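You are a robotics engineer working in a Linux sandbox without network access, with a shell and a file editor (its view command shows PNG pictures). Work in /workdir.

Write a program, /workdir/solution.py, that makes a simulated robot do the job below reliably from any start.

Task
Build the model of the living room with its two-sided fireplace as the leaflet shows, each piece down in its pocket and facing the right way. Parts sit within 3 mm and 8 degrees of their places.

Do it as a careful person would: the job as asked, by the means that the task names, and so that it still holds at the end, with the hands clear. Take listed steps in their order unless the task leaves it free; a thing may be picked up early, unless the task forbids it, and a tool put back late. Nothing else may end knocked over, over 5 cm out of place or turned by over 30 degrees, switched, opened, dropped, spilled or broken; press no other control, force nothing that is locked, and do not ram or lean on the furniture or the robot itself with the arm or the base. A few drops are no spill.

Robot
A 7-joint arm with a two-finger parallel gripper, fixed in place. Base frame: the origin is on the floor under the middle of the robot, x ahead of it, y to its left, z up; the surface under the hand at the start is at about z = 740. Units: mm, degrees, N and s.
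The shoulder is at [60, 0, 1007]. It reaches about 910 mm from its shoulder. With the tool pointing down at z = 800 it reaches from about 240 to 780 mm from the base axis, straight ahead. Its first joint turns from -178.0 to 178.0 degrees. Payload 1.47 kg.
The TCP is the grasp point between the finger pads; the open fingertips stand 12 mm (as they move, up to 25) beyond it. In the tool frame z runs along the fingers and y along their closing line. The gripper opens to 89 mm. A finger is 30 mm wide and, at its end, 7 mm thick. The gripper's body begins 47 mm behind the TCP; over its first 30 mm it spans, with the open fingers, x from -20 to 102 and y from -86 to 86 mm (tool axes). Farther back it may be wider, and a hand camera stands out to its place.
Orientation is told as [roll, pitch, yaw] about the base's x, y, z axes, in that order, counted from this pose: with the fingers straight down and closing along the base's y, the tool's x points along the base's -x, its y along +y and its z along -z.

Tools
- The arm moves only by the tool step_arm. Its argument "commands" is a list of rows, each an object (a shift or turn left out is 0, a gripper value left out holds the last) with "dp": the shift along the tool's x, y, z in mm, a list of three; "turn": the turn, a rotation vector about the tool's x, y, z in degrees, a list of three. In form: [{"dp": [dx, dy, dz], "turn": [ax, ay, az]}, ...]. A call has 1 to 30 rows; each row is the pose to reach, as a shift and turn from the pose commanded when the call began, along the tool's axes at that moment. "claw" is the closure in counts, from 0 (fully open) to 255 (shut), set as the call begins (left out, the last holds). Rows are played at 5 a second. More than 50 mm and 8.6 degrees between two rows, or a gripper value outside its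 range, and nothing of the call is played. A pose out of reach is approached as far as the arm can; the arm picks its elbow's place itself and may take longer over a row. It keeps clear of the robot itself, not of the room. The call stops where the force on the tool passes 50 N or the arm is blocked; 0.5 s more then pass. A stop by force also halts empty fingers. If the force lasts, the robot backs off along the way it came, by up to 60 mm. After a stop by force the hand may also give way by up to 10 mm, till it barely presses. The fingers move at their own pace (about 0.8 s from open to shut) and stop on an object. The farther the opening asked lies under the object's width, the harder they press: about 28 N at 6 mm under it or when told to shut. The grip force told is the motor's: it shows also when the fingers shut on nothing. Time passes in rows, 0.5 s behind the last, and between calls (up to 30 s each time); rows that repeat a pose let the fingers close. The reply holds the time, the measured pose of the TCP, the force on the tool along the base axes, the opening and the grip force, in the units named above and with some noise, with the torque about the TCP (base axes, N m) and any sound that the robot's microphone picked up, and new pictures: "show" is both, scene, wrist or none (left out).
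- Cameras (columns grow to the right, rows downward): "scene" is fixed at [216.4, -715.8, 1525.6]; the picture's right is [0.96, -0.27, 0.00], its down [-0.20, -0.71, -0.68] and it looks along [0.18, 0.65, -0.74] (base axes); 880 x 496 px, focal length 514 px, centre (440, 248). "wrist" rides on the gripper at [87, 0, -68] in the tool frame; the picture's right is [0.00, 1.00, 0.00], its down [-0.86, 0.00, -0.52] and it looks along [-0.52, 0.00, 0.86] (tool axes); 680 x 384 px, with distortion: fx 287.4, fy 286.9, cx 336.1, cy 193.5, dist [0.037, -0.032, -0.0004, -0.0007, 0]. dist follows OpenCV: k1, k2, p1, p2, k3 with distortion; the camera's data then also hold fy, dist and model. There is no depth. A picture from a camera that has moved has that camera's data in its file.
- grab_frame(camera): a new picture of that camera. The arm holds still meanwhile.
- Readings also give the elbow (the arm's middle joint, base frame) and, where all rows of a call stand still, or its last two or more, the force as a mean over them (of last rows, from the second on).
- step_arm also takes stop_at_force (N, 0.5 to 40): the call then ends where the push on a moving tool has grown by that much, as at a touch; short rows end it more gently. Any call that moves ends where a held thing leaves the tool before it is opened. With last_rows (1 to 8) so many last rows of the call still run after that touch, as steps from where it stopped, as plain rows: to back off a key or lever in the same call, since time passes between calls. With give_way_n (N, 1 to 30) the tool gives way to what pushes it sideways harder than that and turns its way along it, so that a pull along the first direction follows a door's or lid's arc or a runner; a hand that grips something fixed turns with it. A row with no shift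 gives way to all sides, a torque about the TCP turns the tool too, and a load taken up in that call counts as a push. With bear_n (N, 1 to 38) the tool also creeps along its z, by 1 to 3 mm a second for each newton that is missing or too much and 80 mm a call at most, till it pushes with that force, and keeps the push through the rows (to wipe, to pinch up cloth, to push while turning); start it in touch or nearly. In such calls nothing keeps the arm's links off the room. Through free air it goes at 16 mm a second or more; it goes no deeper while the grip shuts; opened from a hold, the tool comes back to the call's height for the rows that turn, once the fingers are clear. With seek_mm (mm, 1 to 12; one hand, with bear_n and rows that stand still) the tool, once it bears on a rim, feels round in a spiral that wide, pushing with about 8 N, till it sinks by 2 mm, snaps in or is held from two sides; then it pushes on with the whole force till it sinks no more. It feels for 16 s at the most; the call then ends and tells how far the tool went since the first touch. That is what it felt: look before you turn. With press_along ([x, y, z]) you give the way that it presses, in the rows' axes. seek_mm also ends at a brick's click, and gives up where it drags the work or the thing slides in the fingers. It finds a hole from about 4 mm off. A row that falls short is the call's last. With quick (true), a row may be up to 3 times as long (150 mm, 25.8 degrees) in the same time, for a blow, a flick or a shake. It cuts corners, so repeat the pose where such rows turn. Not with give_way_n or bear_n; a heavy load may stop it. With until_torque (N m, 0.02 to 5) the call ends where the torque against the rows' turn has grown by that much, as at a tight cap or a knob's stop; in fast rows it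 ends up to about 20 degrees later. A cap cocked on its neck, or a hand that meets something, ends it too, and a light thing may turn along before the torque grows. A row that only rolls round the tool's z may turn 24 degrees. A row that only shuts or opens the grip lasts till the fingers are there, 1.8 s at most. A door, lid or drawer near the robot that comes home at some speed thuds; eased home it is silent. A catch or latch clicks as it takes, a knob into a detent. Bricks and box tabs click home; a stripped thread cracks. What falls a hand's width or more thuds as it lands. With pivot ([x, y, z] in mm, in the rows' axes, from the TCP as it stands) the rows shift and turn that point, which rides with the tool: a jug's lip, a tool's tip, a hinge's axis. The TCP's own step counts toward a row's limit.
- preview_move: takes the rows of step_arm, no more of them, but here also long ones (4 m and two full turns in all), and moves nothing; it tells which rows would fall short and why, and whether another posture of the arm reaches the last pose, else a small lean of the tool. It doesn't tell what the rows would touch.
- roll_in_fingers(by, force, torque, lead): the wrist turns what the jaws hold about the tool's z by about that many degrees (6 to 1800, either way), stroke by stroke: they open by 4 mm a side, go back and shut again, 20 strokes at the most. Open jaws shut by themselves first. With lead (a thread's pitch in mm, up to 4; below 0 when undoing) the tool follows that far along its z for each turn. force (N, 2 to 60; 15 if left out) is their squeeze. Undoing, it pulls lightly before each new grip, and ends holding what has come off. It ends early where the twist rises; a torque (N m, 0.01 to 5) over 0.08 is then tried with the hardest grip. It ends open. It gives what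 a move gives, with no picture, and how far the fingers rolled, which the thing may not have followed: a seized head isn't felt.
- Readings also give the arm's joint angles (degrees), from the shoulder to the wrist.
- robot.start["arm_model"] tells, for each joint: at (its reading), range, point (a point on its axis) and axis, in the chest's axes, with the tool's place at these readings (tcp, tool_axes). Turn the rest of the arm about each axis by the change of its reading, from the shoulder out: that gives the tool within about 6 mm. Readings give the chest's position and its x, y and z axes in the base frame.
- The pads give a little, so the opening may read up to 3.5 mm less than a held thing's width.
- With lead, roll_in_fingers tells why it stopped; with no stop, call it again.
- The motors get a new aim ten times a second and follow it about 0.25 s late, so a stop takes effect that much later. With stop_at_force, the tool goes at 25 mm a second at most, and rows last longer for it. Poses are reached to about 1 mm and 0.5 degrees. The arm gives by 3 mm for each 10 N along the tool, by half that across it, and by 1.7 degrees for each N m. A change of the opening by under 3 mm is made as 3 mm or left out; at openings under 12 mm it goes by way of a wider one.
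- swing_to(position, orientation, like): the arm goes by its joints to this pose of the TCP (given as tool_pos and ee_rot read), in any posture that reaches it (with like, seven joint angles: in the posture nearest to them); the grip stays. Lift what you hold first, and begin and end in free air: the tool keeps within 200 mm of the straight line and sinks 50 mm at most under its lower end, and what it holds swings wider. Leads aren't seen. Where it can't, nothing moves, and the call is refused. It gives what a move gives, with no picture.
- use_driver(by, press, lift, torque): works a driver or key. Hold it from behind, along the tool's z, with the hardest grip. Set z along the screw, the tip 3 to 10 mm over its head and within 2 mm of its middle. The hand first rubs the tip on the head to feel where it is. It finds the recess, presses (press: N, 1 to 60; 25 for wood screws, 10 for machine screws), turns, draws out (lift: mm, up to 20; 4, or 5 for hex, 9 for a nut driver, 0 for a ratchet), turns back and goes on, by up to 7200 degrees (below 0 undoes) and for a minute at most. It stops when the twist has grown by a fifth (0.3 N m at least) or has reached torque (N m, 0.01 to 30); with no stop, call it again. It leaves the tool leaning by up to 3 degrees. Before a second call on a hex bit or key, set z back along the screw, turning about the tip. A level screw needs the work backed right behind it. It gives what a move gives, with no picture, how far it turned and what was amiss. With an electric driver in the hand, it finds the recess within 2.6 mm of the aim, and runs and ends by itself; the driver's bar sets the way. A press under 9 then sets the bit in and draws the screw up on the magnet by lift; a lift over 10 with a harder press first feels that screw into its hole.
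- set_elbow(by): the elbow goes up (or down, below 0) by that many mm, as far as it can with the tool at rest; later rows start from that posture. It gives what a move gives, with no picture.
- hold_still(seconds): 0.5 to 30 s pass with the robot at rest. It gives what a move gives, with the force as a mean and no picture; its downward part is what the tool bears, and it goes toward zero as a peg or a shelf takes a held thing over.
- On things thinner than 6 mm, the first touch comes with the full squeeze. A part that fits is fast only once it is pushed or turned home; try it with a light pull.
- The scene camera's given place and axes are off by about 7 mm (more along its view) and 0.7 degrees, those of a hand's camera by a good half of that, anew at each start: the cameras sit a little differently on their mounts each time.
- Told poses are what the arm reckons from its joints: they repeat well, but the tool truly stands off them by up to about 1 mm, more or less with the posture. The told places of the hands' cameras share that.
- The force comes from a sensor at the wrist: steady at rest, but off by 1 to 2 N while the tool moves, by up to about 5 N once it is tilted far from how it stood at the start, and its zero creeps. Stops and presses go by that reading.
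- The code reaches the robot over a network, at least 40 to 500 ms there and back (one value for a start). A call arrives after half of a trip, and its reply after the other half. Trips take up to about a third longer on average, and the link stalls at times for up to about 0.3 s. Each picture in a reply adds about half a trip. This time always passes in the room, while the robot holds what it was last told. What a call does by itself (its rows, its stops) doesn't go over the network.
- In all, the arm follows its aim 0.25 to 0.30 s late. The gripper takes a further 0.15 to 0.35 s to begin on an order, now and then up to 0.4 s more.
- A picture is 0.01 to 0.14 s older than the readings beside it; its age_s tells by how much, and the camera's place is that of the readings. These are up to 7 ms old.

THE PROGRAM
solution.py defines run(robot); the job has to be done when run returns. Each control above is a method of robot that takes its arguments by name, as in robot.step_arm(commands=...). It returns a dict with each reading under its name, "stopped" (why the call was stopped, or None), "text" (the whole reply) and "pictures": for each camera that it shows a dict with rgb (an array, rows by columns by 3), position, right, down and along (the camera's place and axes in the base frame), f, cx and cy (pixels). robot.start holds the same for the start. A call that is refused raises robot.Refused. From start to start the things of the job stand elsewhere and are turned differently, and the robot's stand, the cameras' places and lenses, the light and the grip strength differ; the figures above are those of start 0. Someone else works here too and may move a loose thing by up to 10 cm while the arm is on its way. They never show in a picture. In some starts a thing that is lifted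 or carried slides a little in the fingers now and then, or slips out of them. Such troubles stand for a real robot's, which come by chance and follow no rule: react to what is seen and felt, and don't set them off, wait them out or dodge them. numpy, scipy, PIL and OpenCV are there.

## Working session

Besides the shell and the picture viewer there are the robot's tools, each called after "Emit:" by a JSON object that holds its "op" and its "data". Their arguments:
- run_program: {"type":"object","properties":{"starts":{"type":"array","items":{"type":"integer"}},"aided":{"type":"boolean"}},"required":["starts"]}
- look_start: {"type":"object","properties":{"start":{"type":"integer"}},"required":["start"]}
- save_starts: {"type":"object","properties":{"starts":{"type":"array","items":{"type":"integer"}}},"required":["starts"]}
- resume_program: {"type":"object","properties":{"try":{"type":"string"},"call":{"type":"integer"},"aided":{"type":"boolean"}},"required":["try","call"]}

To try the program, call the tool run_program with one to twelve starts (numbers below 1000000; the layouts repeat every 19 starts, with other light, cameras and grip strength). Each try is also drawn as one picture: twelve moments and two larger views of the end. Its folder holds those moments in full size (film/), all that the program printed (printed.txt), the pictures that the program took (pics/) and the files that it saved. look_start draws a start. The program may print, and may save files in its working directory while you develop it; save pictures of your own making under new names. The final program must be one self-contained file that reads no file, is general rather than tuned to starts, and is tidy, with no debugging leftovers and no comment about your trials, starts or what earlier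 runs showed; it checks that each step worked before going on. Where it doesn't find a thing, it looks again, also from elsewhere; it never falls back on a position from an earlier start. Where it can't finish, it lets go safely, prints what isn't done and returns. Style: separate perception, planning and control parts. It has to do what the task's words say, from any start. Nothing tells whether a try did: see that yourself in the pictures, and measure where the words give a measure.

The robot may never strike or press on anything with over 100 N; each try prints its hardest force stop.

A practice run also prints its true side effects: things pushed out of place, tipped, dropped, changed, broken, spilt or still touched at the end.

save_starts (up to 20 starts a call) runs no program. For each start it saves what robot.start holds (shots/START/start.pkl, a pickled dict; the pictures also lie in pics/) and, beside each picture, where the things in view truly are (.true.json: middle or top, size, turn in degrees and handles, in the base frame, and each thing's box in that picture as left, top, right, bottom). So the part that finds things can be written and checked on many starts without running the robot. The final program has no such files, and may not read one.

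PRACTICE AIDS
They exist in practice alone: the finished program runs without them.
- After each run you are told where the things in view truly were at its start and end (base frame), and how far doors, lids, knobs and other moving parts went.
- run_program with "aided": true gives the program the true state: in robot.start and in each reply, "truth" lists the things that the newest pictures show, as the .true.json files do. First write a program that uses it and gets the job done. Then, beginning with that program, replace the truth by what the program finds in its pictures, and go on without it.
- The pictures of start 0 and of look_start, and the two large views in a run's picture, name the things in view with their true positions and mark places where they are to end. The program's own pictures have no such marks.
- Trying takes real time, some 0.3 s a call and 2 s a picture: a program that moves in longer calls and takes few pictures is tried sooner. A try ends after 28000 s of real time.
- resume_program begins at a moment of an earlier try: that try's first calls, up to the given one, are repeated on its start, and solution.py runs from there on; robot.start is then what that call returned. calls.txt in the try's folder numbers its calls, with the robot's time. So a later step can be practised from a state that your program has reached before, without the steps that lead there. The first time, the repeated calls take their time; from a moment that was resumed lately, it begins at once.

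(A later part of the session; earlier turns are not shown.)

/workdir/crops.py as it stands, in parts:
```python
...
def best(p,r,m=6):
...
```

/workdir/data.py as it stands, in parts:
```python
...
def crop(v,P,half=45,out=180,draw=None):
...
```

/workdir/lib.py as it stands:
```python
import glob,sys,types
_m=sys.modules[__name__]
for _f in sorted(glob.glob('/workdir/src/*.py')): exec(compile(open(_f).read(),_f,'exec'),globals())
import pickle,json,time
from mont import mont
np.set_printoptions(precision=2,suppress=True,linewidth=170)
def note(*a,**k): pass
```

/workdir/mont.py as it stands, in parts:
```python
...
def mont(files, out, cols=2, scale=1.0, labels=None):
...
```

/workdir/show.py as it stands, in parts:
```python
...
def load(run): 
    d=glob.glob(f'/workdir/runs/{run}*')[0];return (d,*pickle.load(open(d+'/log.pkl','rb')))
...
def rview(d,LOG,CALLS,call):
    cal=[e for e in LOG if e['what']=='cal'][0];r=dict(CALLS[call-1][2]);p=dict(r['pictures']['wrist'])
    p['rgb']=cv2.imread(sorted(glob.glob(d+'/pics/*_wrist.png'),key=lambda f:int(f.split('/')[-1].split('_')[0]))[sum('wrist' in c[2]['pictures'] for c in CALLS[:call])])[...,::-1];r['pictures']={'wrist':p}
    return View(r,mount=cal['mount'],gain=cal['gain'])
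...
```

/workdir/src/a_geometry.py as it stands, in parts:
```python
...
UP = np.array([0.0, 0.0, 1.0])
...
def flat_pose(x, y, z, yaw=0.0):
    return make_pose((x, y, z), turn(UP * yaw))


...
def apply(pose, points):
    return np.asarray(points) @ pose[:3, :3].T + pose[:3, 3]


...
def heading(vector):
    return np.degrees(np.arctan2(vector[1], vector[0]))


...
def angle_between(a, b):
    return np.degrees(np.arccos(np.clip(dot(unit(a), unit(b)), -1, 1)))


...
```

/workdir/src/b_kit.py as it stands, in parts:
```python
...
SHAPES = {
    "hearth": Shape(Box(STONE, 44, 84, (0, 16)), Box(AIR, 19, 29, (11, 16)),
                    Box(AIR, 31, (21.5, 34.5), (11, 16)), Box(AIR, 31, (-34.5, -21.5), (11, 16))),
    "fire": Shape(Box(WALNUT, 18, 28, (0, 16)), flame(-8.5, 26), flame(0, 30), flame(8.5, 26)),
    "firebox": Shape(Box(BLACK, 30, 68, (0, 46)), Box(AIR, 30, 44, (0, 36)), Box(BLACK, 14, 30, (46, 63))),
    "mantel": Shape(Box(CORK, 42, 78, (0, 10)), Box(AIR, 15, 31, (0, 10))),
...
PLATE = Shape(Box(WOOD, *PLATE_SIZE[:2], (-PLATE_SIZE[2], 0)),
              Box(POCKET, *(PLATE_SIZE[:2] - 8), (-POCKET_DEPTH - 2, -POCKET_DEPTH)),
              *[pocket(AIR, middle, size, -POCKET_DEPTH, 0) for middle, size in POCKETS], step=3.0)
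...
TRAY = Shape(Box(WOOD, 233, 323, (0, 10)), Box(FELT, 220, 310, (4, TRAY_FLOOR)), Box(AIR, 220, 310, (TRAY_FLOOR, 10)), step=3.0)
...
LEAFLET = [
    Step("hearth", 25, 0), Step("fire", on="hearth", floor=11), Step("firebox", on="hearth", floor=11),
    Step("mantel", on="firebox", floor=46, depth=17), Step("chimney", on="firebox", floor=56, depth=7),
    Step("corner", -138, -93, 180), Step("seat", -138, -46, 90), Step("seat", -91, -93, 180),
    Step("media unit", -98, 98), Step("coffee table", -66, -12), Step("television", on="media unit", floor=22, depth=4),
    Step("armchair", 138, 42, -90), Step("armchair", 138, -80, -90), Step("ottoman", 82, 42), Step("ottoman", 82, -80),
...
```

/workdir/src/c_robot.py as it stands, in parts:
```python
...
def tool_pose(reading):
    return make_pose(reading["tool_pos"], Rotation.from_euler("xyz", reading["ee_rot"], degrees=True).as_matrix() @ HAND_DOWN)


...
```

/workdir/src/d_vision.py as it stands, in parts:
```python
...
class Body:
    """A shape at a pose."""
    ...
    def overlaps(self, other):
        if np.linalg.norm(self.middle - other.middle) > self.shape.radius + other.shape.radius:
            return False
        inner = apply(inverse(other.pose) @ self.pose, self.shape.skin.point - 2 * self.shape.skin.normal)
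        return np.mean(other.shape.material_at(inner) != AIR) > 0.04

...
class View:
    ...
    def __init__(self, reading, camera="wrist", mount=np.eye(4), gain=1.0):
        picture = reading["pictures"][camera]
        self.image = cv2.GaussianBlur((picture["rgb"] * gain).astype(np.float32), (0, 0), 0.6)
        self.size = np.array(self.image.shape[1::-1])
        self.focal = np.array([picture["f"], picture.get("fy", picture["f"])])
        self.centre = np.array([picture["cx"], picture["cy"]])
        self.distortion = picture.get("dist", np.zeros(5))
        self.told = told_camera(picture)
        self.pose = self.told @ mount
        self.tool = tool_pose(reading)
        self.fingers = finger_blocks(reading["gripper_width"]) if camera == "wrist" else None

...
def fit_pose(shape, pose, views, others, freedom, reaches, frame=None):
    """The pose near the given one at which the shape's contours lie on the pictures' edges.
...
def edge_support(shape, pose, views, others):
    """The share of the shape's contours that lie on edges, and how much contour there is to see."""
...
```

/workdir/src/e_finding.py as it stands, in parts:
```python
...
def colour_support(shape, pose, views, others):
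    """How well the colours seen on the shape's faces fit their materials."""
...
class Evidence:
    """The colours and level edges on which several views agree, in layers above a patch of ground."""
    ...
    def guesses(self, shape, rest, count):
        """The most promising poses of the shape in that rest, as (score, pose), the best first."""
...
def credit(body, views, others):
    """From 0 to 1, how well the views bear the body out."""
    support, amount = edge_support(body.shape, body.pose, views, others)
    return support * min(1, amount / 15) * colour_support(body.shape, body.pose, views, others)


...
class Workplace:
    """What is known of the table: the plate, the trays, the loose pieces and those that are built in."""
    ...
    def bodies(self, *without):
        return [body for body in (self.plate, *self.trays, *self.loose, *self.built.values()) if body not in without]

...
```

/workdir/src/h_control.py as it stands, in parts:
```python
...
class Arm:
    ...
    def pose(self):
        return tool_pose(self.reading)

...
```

View /workdir/v/a.png

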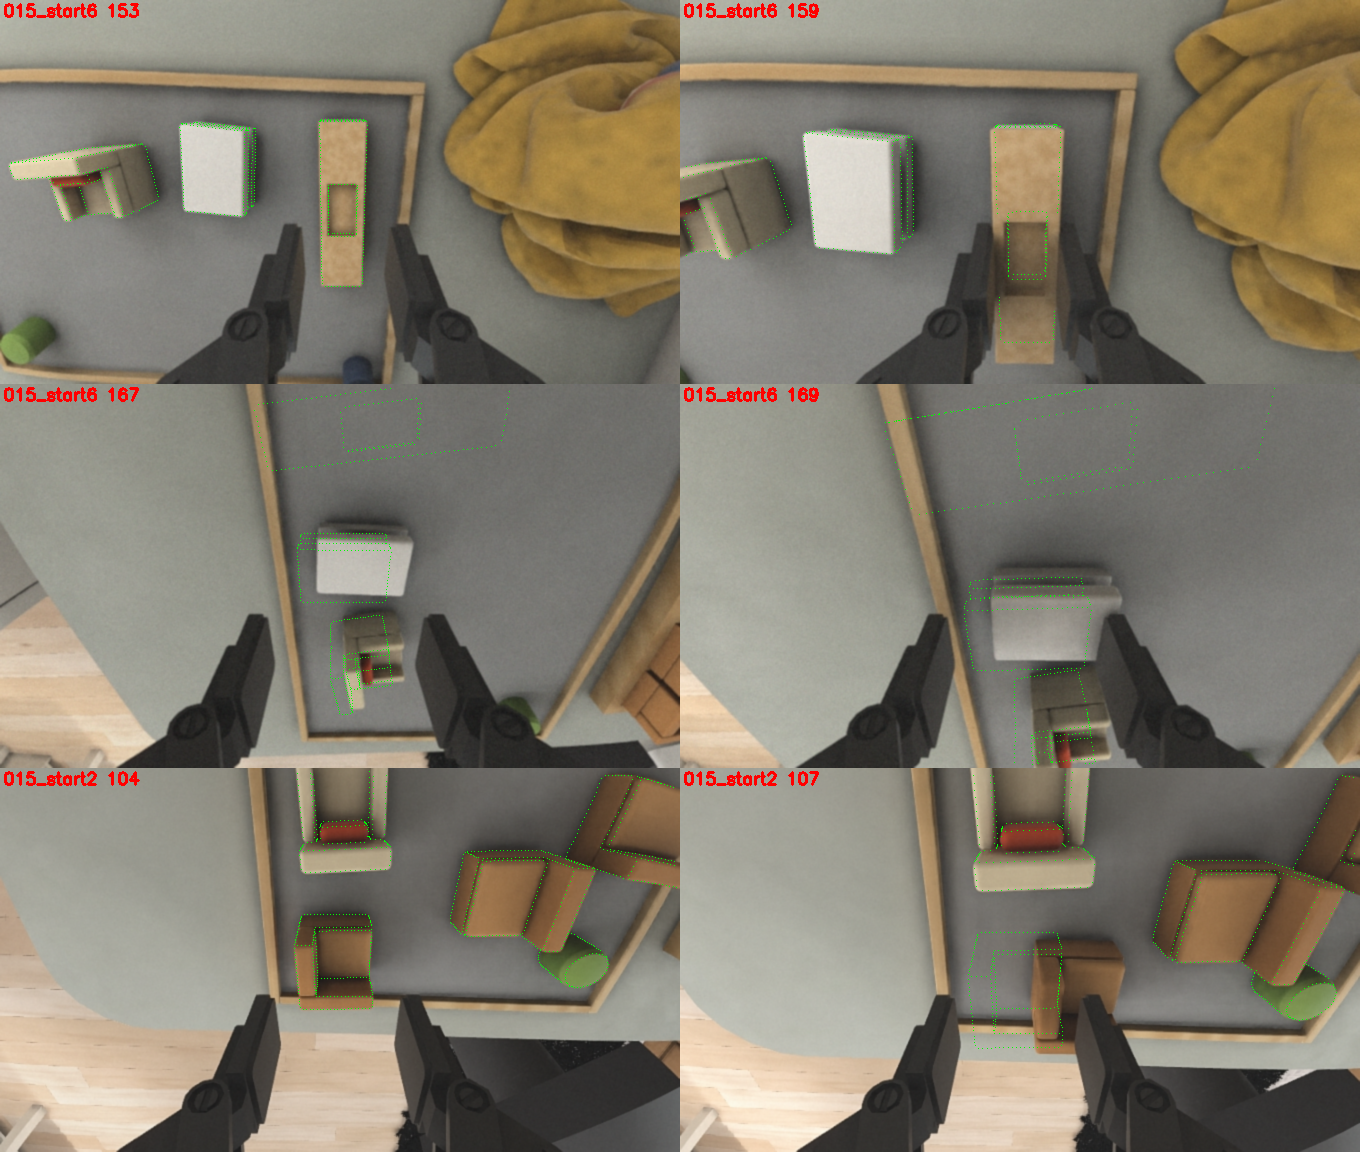

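```bash
cd /workdir && cat > stock.py <<'E'
from show import *
def stock(r,call,k=0):
    d,LOG,CALLS,st=load(r);S=[e for e in LOG if e['what']=='stock' and e['call']==call][k]
    pics=[k+1 for k,c in enumerate(CALLS) if 'wrist' in c[2]['pictures'] and k<call]
    V=[rview(d,LOG,CALLS,[p for p in pics if np.allclose(tool_pose(CALLS[p-1][2]),t)][-1]) for t in S['tools']]
    W=Workplace(S['table'],Body(PLATE,S['plate'],'plate'),[Body(TRAY,q,'tray') for q in S['trays']],[Body(SHAPES[k],q,k) for k,q in S['loose']])
    left=list(LEAFLET)
    for k,q in S['built']:
        s=min((s for s in left if s.kind==k),key=lambda s:np.linalg.norm((W.plate.pose@s.place)[:2,3]-q[:2,3]));left.remove(s);W.built[s]=Body(SHAPES[k],q,k)
    return W,V,S['table']@flat_pose(*S['place'],0),LOG
E
cat > t.py <<'E'
from stock import *
from data import crop
d,LOG,CALLS,st=load('015_start6')
for e in LOG:
    if e['what']=='stock': print(e['call'],np.round(e['place']),[(q[:2,3].round(1),round(heading(q[:3,0]),1)) for q in e['trays']])
for c in range(158,168): print(c,CALLS[c-1][2]['tool_pos'],CALLS[c-1][2]['force'],CALLS[c-1][2]['stopped'])
ims=[]
for r,call,k,kind in (('015_start6',26,0,'plant'),('015_start8',26,1,'vase'),('015_start3',26,1,'vase')):
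    W,V,F,LOG=stock(r,call,k)
    W.loose=[Body(SHAPES[k],p,k) for e in LOG if e['what']=='found' and e['call']==call for k,p,_ in e['new'] if k!=kind]
    E=Evidence(V,F,(200,205),W.ground);sh=SHAPES[kind];best=[]
    for rest in range(len(sh.rests)):
        for s,p in E.guesses(sh,rest,3):
            b=Body(sh,fit_pose(sh,p,V,W.bodies(),[5,5,3,3,3,6],(5,4,3,2)));cr=credit(b,V,W.bodies())
            if s>.1: print(r,rest,round(s,2),p[:3,3].round(),round(cr,2),np.round(edge_support(sh,b.pose,V,W.bodies()),2),round(colour_support(sh,b.pose,V,W.bodies()),2),[o.kind for o in W.bodies() if b.overlaps(o)],round(angle_between(b.pose[:3,2],UP)))
            best.append((cr,b))
    b=max(best,key=first)[1]
    ims+=[crop(v,b.middle,35,200,[(b,(0,255,0))]) for v in V[:7]]
mont(ims,'v/a.png',cols=7)
E
python3 t.py
```

```text
26 [-345  -10] [(array([104.3, 611.1]), np.float64(-40.6)), (array([598.3, 194.7]), np.float64(-40.6))]
26 [345 -10] [(array([104.3, 611.1]), np.float64(-40.6)), (array([598.3, 194.7]), np.float64(-40.6))]
33 [  0 -10] [(array([104.3, 611.1]), np.float64(-40.6)), (array([598.3, 194.7]), np.float64(-40.6))]
178 [-386.   35.] [(array([104.3, 611.1]), np.float64(-40.6)), (array([598.3, 194.7]), np.float64(-40.6))]
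192 [-345  -10] [(array([117.4, 606. ]), np.float64(-41.4)), (array([593.8, 189.3]), np.float64(-40.7))]
192 [345 -10] [(array([117.4, 606. ]), np.float64(-41.4)), (array([593.8, 189.3]), np.float64(-40.7))]
199 [  0 -10] [(array([117.4, 606. ]), np.float64(-41.4)), (array([593.8, 189.3]), np.float64(-40.7))]
270 [-420. -110.] [(array([117.4, 606. ]), np.float64(-41.4)), (array([593.8, 189.3]), np.float64(-40.7))]
454 [  0 -10] [(array([117.4, 606. ]), np.float64(-41.4)), (array([593.8, 189.3]), np.float64(-40.7))]
158 [156.2, 726.2, 783.4] [-0.2, 0.0, 0.2] None
159 [156.3, 726.3, 795.5] [-0.3, -0.6, -0.4] None
160 [352.4, 544.6, 817.5] [-0.1, -0.6, -0.4] None
161 [353.2, 544.1, 800.7] [0.1, -0.3, -0.5] None
162 [352.1, 545.2, 801.0] [0.2, -0.6, -0.3] None
163 [352.4, 544.4, 800.7] [0.1, -0.7, -0.1] None
164 [352.5, 544.1, 793.2] [-0.4, -0.3, 0.3] stopped in row 14: the force on the tool changed by as much as was asked; the commanded pose now lies on the row's line, as far along as the tool got
165 [352.5, 544.1, 793.3] [0.1, -0.4, 0.1] None
166 [352.6, 544.2, 838.7] [0.0, -0.6, -0.1] None
167 [87.0, 685.4, 838.7] [-0.1, -0.7, -0.1] None
015_start6 0 0.88 [274. 650. 745.] 0.76 [  0.86 278.88] 0.89 ['tray'] 1
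015_start6 1 0.28 [250. 648. 757.] 0.13 [  0.26 498.59] 0.51 [] 90
015_start6 1 0.25 [250. 629. 757.] 0.11 [  0.28 499.47] 0.38 ['tray'] 88
015_start6 1 0.22 [322. 666. 757.] 0.11 [  0.26 322.91] 0.44 [] 84
015_start6 2 0.16 [ 87. 471. 794.] 0.04 [  0.44 342.4 ] 0.09 ['tray', 'ottoman'] 175
015_start6 2 0.13 [274. 650. 794.] 0.06 [  0.56 368.18] 0.1 ['tray'] 179
015_start8 0 0.92 [ 417. -585.  745.] 0.64 [  0.75 233.88] 0.86 ['tray'] 1
015_start8 0 0.15 [ 268. -431.  745.] 0.0 [  0.36 156.58] 0.01 ['ottoman'] 2
015_start8 0 0.1 [ 255. -517.  745.] 0.05 [ 0.34 23.97] 0.16 ['pedestal'] 1
015_start8 1 0.56 [ 431. -595.  753.] 0.23 [  0.35 330.51] 0.66 [] 82
015_start8 1 0.55 [ 405. -596.  753.] 0.23 [  0.36 326.63] 0.65 ['tray'] 84
015_start8 1 0.48 [ 422. -602.  753.] 0.24 [  0.37 335.68] 0.65 [] 81
015_start8 2 1.12 [ 417. -585.  774.] 0.45 [  0.55 191.98] 0.82 ['tray'] 178
015_start8 2 0.14 [ 265. -569.  774.] 0.11 [ 0.48 18.1 ] 0.22 ['armchair'] 180
015_start8 2 0.13 [ 252. -517.  774.] 0.05 [ 0.38 21.65] 0.13 ['pedestal'] 179
015_start3 0 0.42 [784.  28. 739.] 0.45 [  0.53 226.82] 0.85 [] 4
015_start3 0 0.16 [674. 226. 744.] 0.0 [  0.34 162.59] 0.01 ['ottoman'] 0
015_start3 0 0.14 [723. 135. 744.] 0.16 [ 0.64 17.29] 0.25 ['pedestal'] 0
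015_start3 1 0.96 [773.  37. 746.] 0.74 [  0.85 303.02] 0.87 [] 86
015_start3 1 0.93 [794.  19. 746.] 0.5 [  0.59 324.06] 0.84 [] 88
015_start3 1 0.54 [784.  13. 746.] 0.26 [  0.38 317.88] 0.7 [] 85
015_start3 2 0.43 [781.  33. 767.] 0.34 [  0.43 193.79] 0.8 [] 176
015_start3 2 0.14 [724. 137. 772.] 0.07 [ 0.43 17.25] 0.17 ['pedestal'] 179
015_start3 2 0.14 [710. 448. 767.] 0.01 [  0.38 150.45] 0.03 [] 177
```

View /workdir/v/a.png

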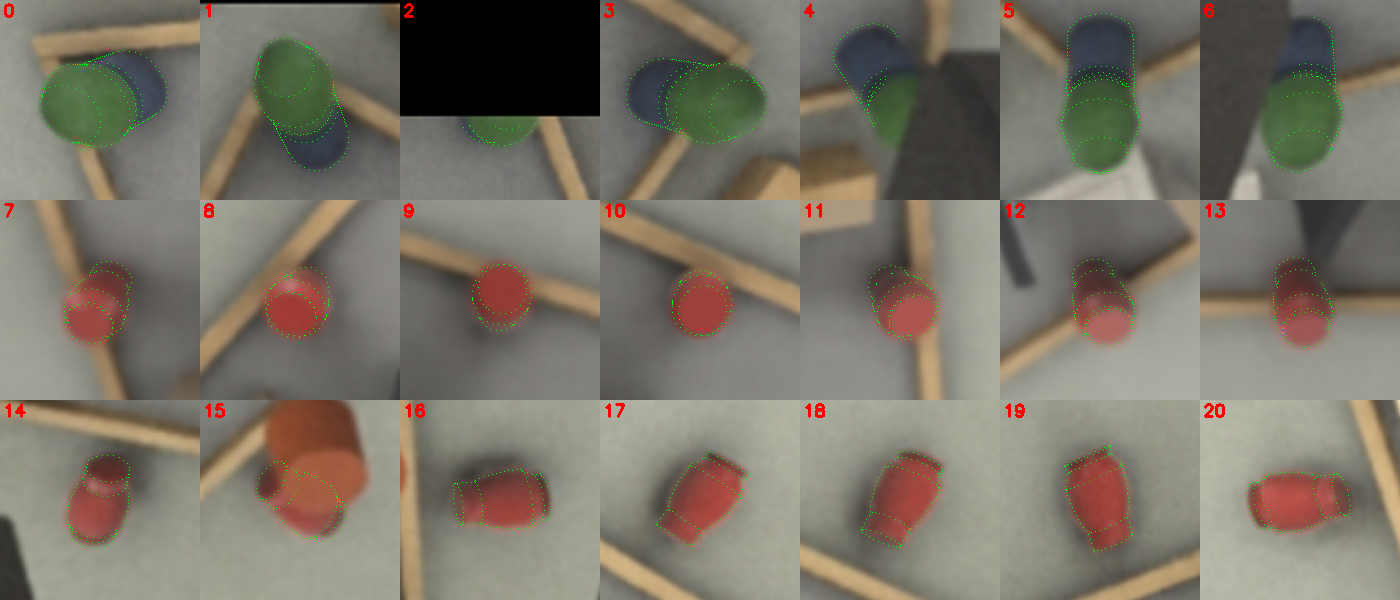

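```bash
cd /workdir && cat > t.py <<'E'
from stock import *
from data import crop
ims=[]
W,V,F,LOG=stock('015_start6',26,1)
for c in ([-116,-161,10],[116,161,10]):
    ims+=[crop(V[k],apply(W.trays[1].pose,c),35,240,[(W.trays[1],(0,255,0))]) for k in (1,3,5)]
for r,call,k,P in (('015_start3',435,0,None),('015_start3',460,0,None),('015_start3',495,0,None)):
    W,V,F,LOG=stock(r,call,k);b=[Body(SHAPES[k],p,k) for e in LOG if e['what']=='found' and e['call']==call for k,p,_ in e['new'] if k=='vase'][0]
    ims+=[crop(v,b.middle,30,240,[(b,(0,255,0))]) for v in V[:6]]
for r,call,k,P in (('015_start3',636,0,[583,225,752]),('015_start8',599,0,[406,-350,754]),('015_start8',620,0,[412,23,783])):
    W,V,F,LOG=stock(r,call,k)
    ims+=[crop(v,P,55,240) for v in V[:6]]
mont(ims,'v/a.png',cols=6)
E
python3 t.py
```

```text
(no output)
```

View /workdir/v/a.png

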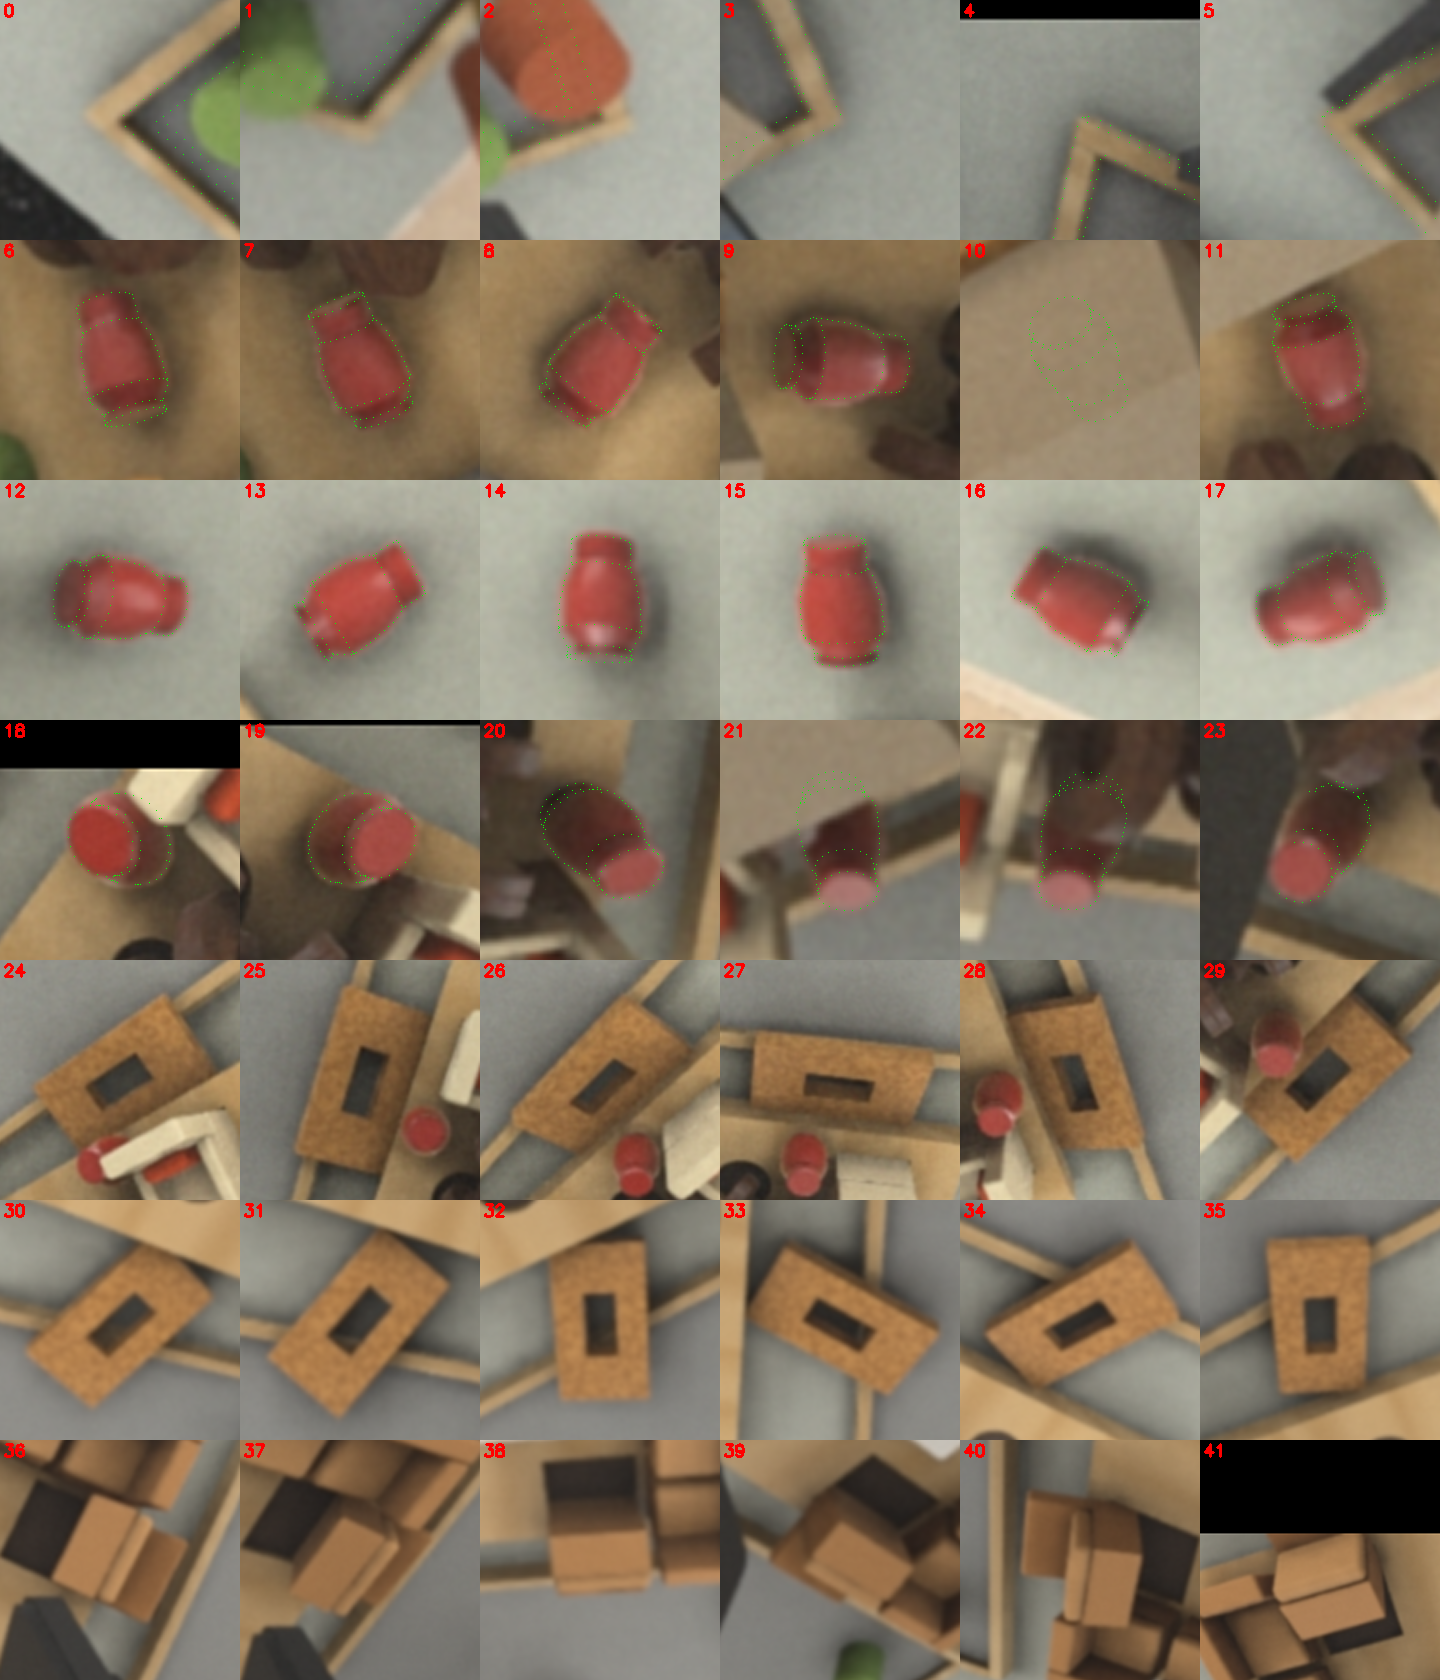

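```bash
cd /workdir && ls -la && wc -l src/*.py
```

```text
total 328
drwxr-xr-x 10 agent agent   4096 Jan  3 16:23 .
drwxr-xr-x 22 root  root    4096 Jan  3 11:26 ..
-rw-r--r--  1 agent agent   2955 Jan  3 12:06 base0.py
-rw-r--r--  1 agent agent   1162 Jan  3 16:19 brief.py
-rw-r--r--  1 agent agent    278 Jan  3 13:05 build.py
-rw-r--r--  1 agent agent   6278 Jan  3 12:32 cal.pkl
-rw-r--r--  1 agent agent   2079 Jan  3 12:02 crops.py
-rw-r--r--  1 agent agent  36373 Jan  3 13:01 d1.pkl
-rw-r--r--  1 agent agent  32597 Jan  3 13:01 d2.pkl
-rw-r--r--  1 agent agent   2165 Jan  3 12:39 data.py
-rw-r--r--  1 agent agent   1349 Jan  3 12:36 det.py
drwxr-xr-x  2 agent agent   4096 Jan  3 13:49 dev
-rw-r--r--  1 agent agent   5362 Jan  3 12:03 dimfit.py
-rw-r--r--  1 agent agent    269 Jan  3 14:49 ed.py
-rw-r--r--  1 agent agent   1042 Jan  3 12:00 geo.py
-rw-r--r--  1 agent agent    244 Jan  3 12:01 he0.pkl
-rw-r--r--  1 agent agent   1055 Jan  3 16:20 held_test.py
-rw-r--r--  1 agent agent   1525 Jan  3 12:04 items.pkl
-rw-r--r--  1 agent agent   1671 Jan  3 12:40 lathefit.py
-rw-r--r--  1 agent agent    278 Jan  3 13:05 lib.py
-rw-r--r--  1 agent agent    637 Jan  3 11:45 mont.py
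-rw-r--r--  1 agent agent   4507 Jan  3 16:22 o1
-rw-r--r--  1 agent agent   3845 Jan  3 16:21 o2
drwxr-xr-x  2 agent agent   4096 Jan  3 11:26 pics
-rw-r--r--  1 agent agent   1398 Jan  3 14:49 plan_test.py
-rw-r--r--  1 agent agent   3625 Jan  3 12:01 platefit.py
-rw-r--r--  1 agent agent   3200 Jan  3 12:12 plates.pkl
drwxr-xr-x 40 agent agent   4096 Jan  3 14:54 runs
drwxr-xr-x 21 agent agent   4096 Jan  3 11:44 shots
-rw-r--r--  1 agent agent   1652 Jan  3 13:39 show.py
-rw-r--r--  1 agent agent 102405 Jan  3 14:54 solution.py
drwxr-xr-x  2 agent agent   4096 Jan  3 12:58 src
drwxr-xr-x  2 agent agent   4096 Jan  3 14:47 src_v1
drwxr-xr-x  3 agent agent   4096 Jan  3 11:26 start0
-rw-r--r--  1 agent agent    738 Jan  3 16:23 stock.py
-rw-r--r--  1 agent agent    758 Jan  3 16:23 t.py
-rw-r--r--  1 agent agent    784 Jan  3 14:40 topmap.py
drwxr-xr-x  2 agent agent   4096 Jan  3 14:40 v
   338 src/a_geometry.py
   103 src/b_kit.py
    97 src/c_robot.py
   307 src/d_vision.py
   293 src/e_finding.py
   176 src/f_planning.py
   212 src/g_grasping.py
   448 src/h_control.py
  1974 total
```

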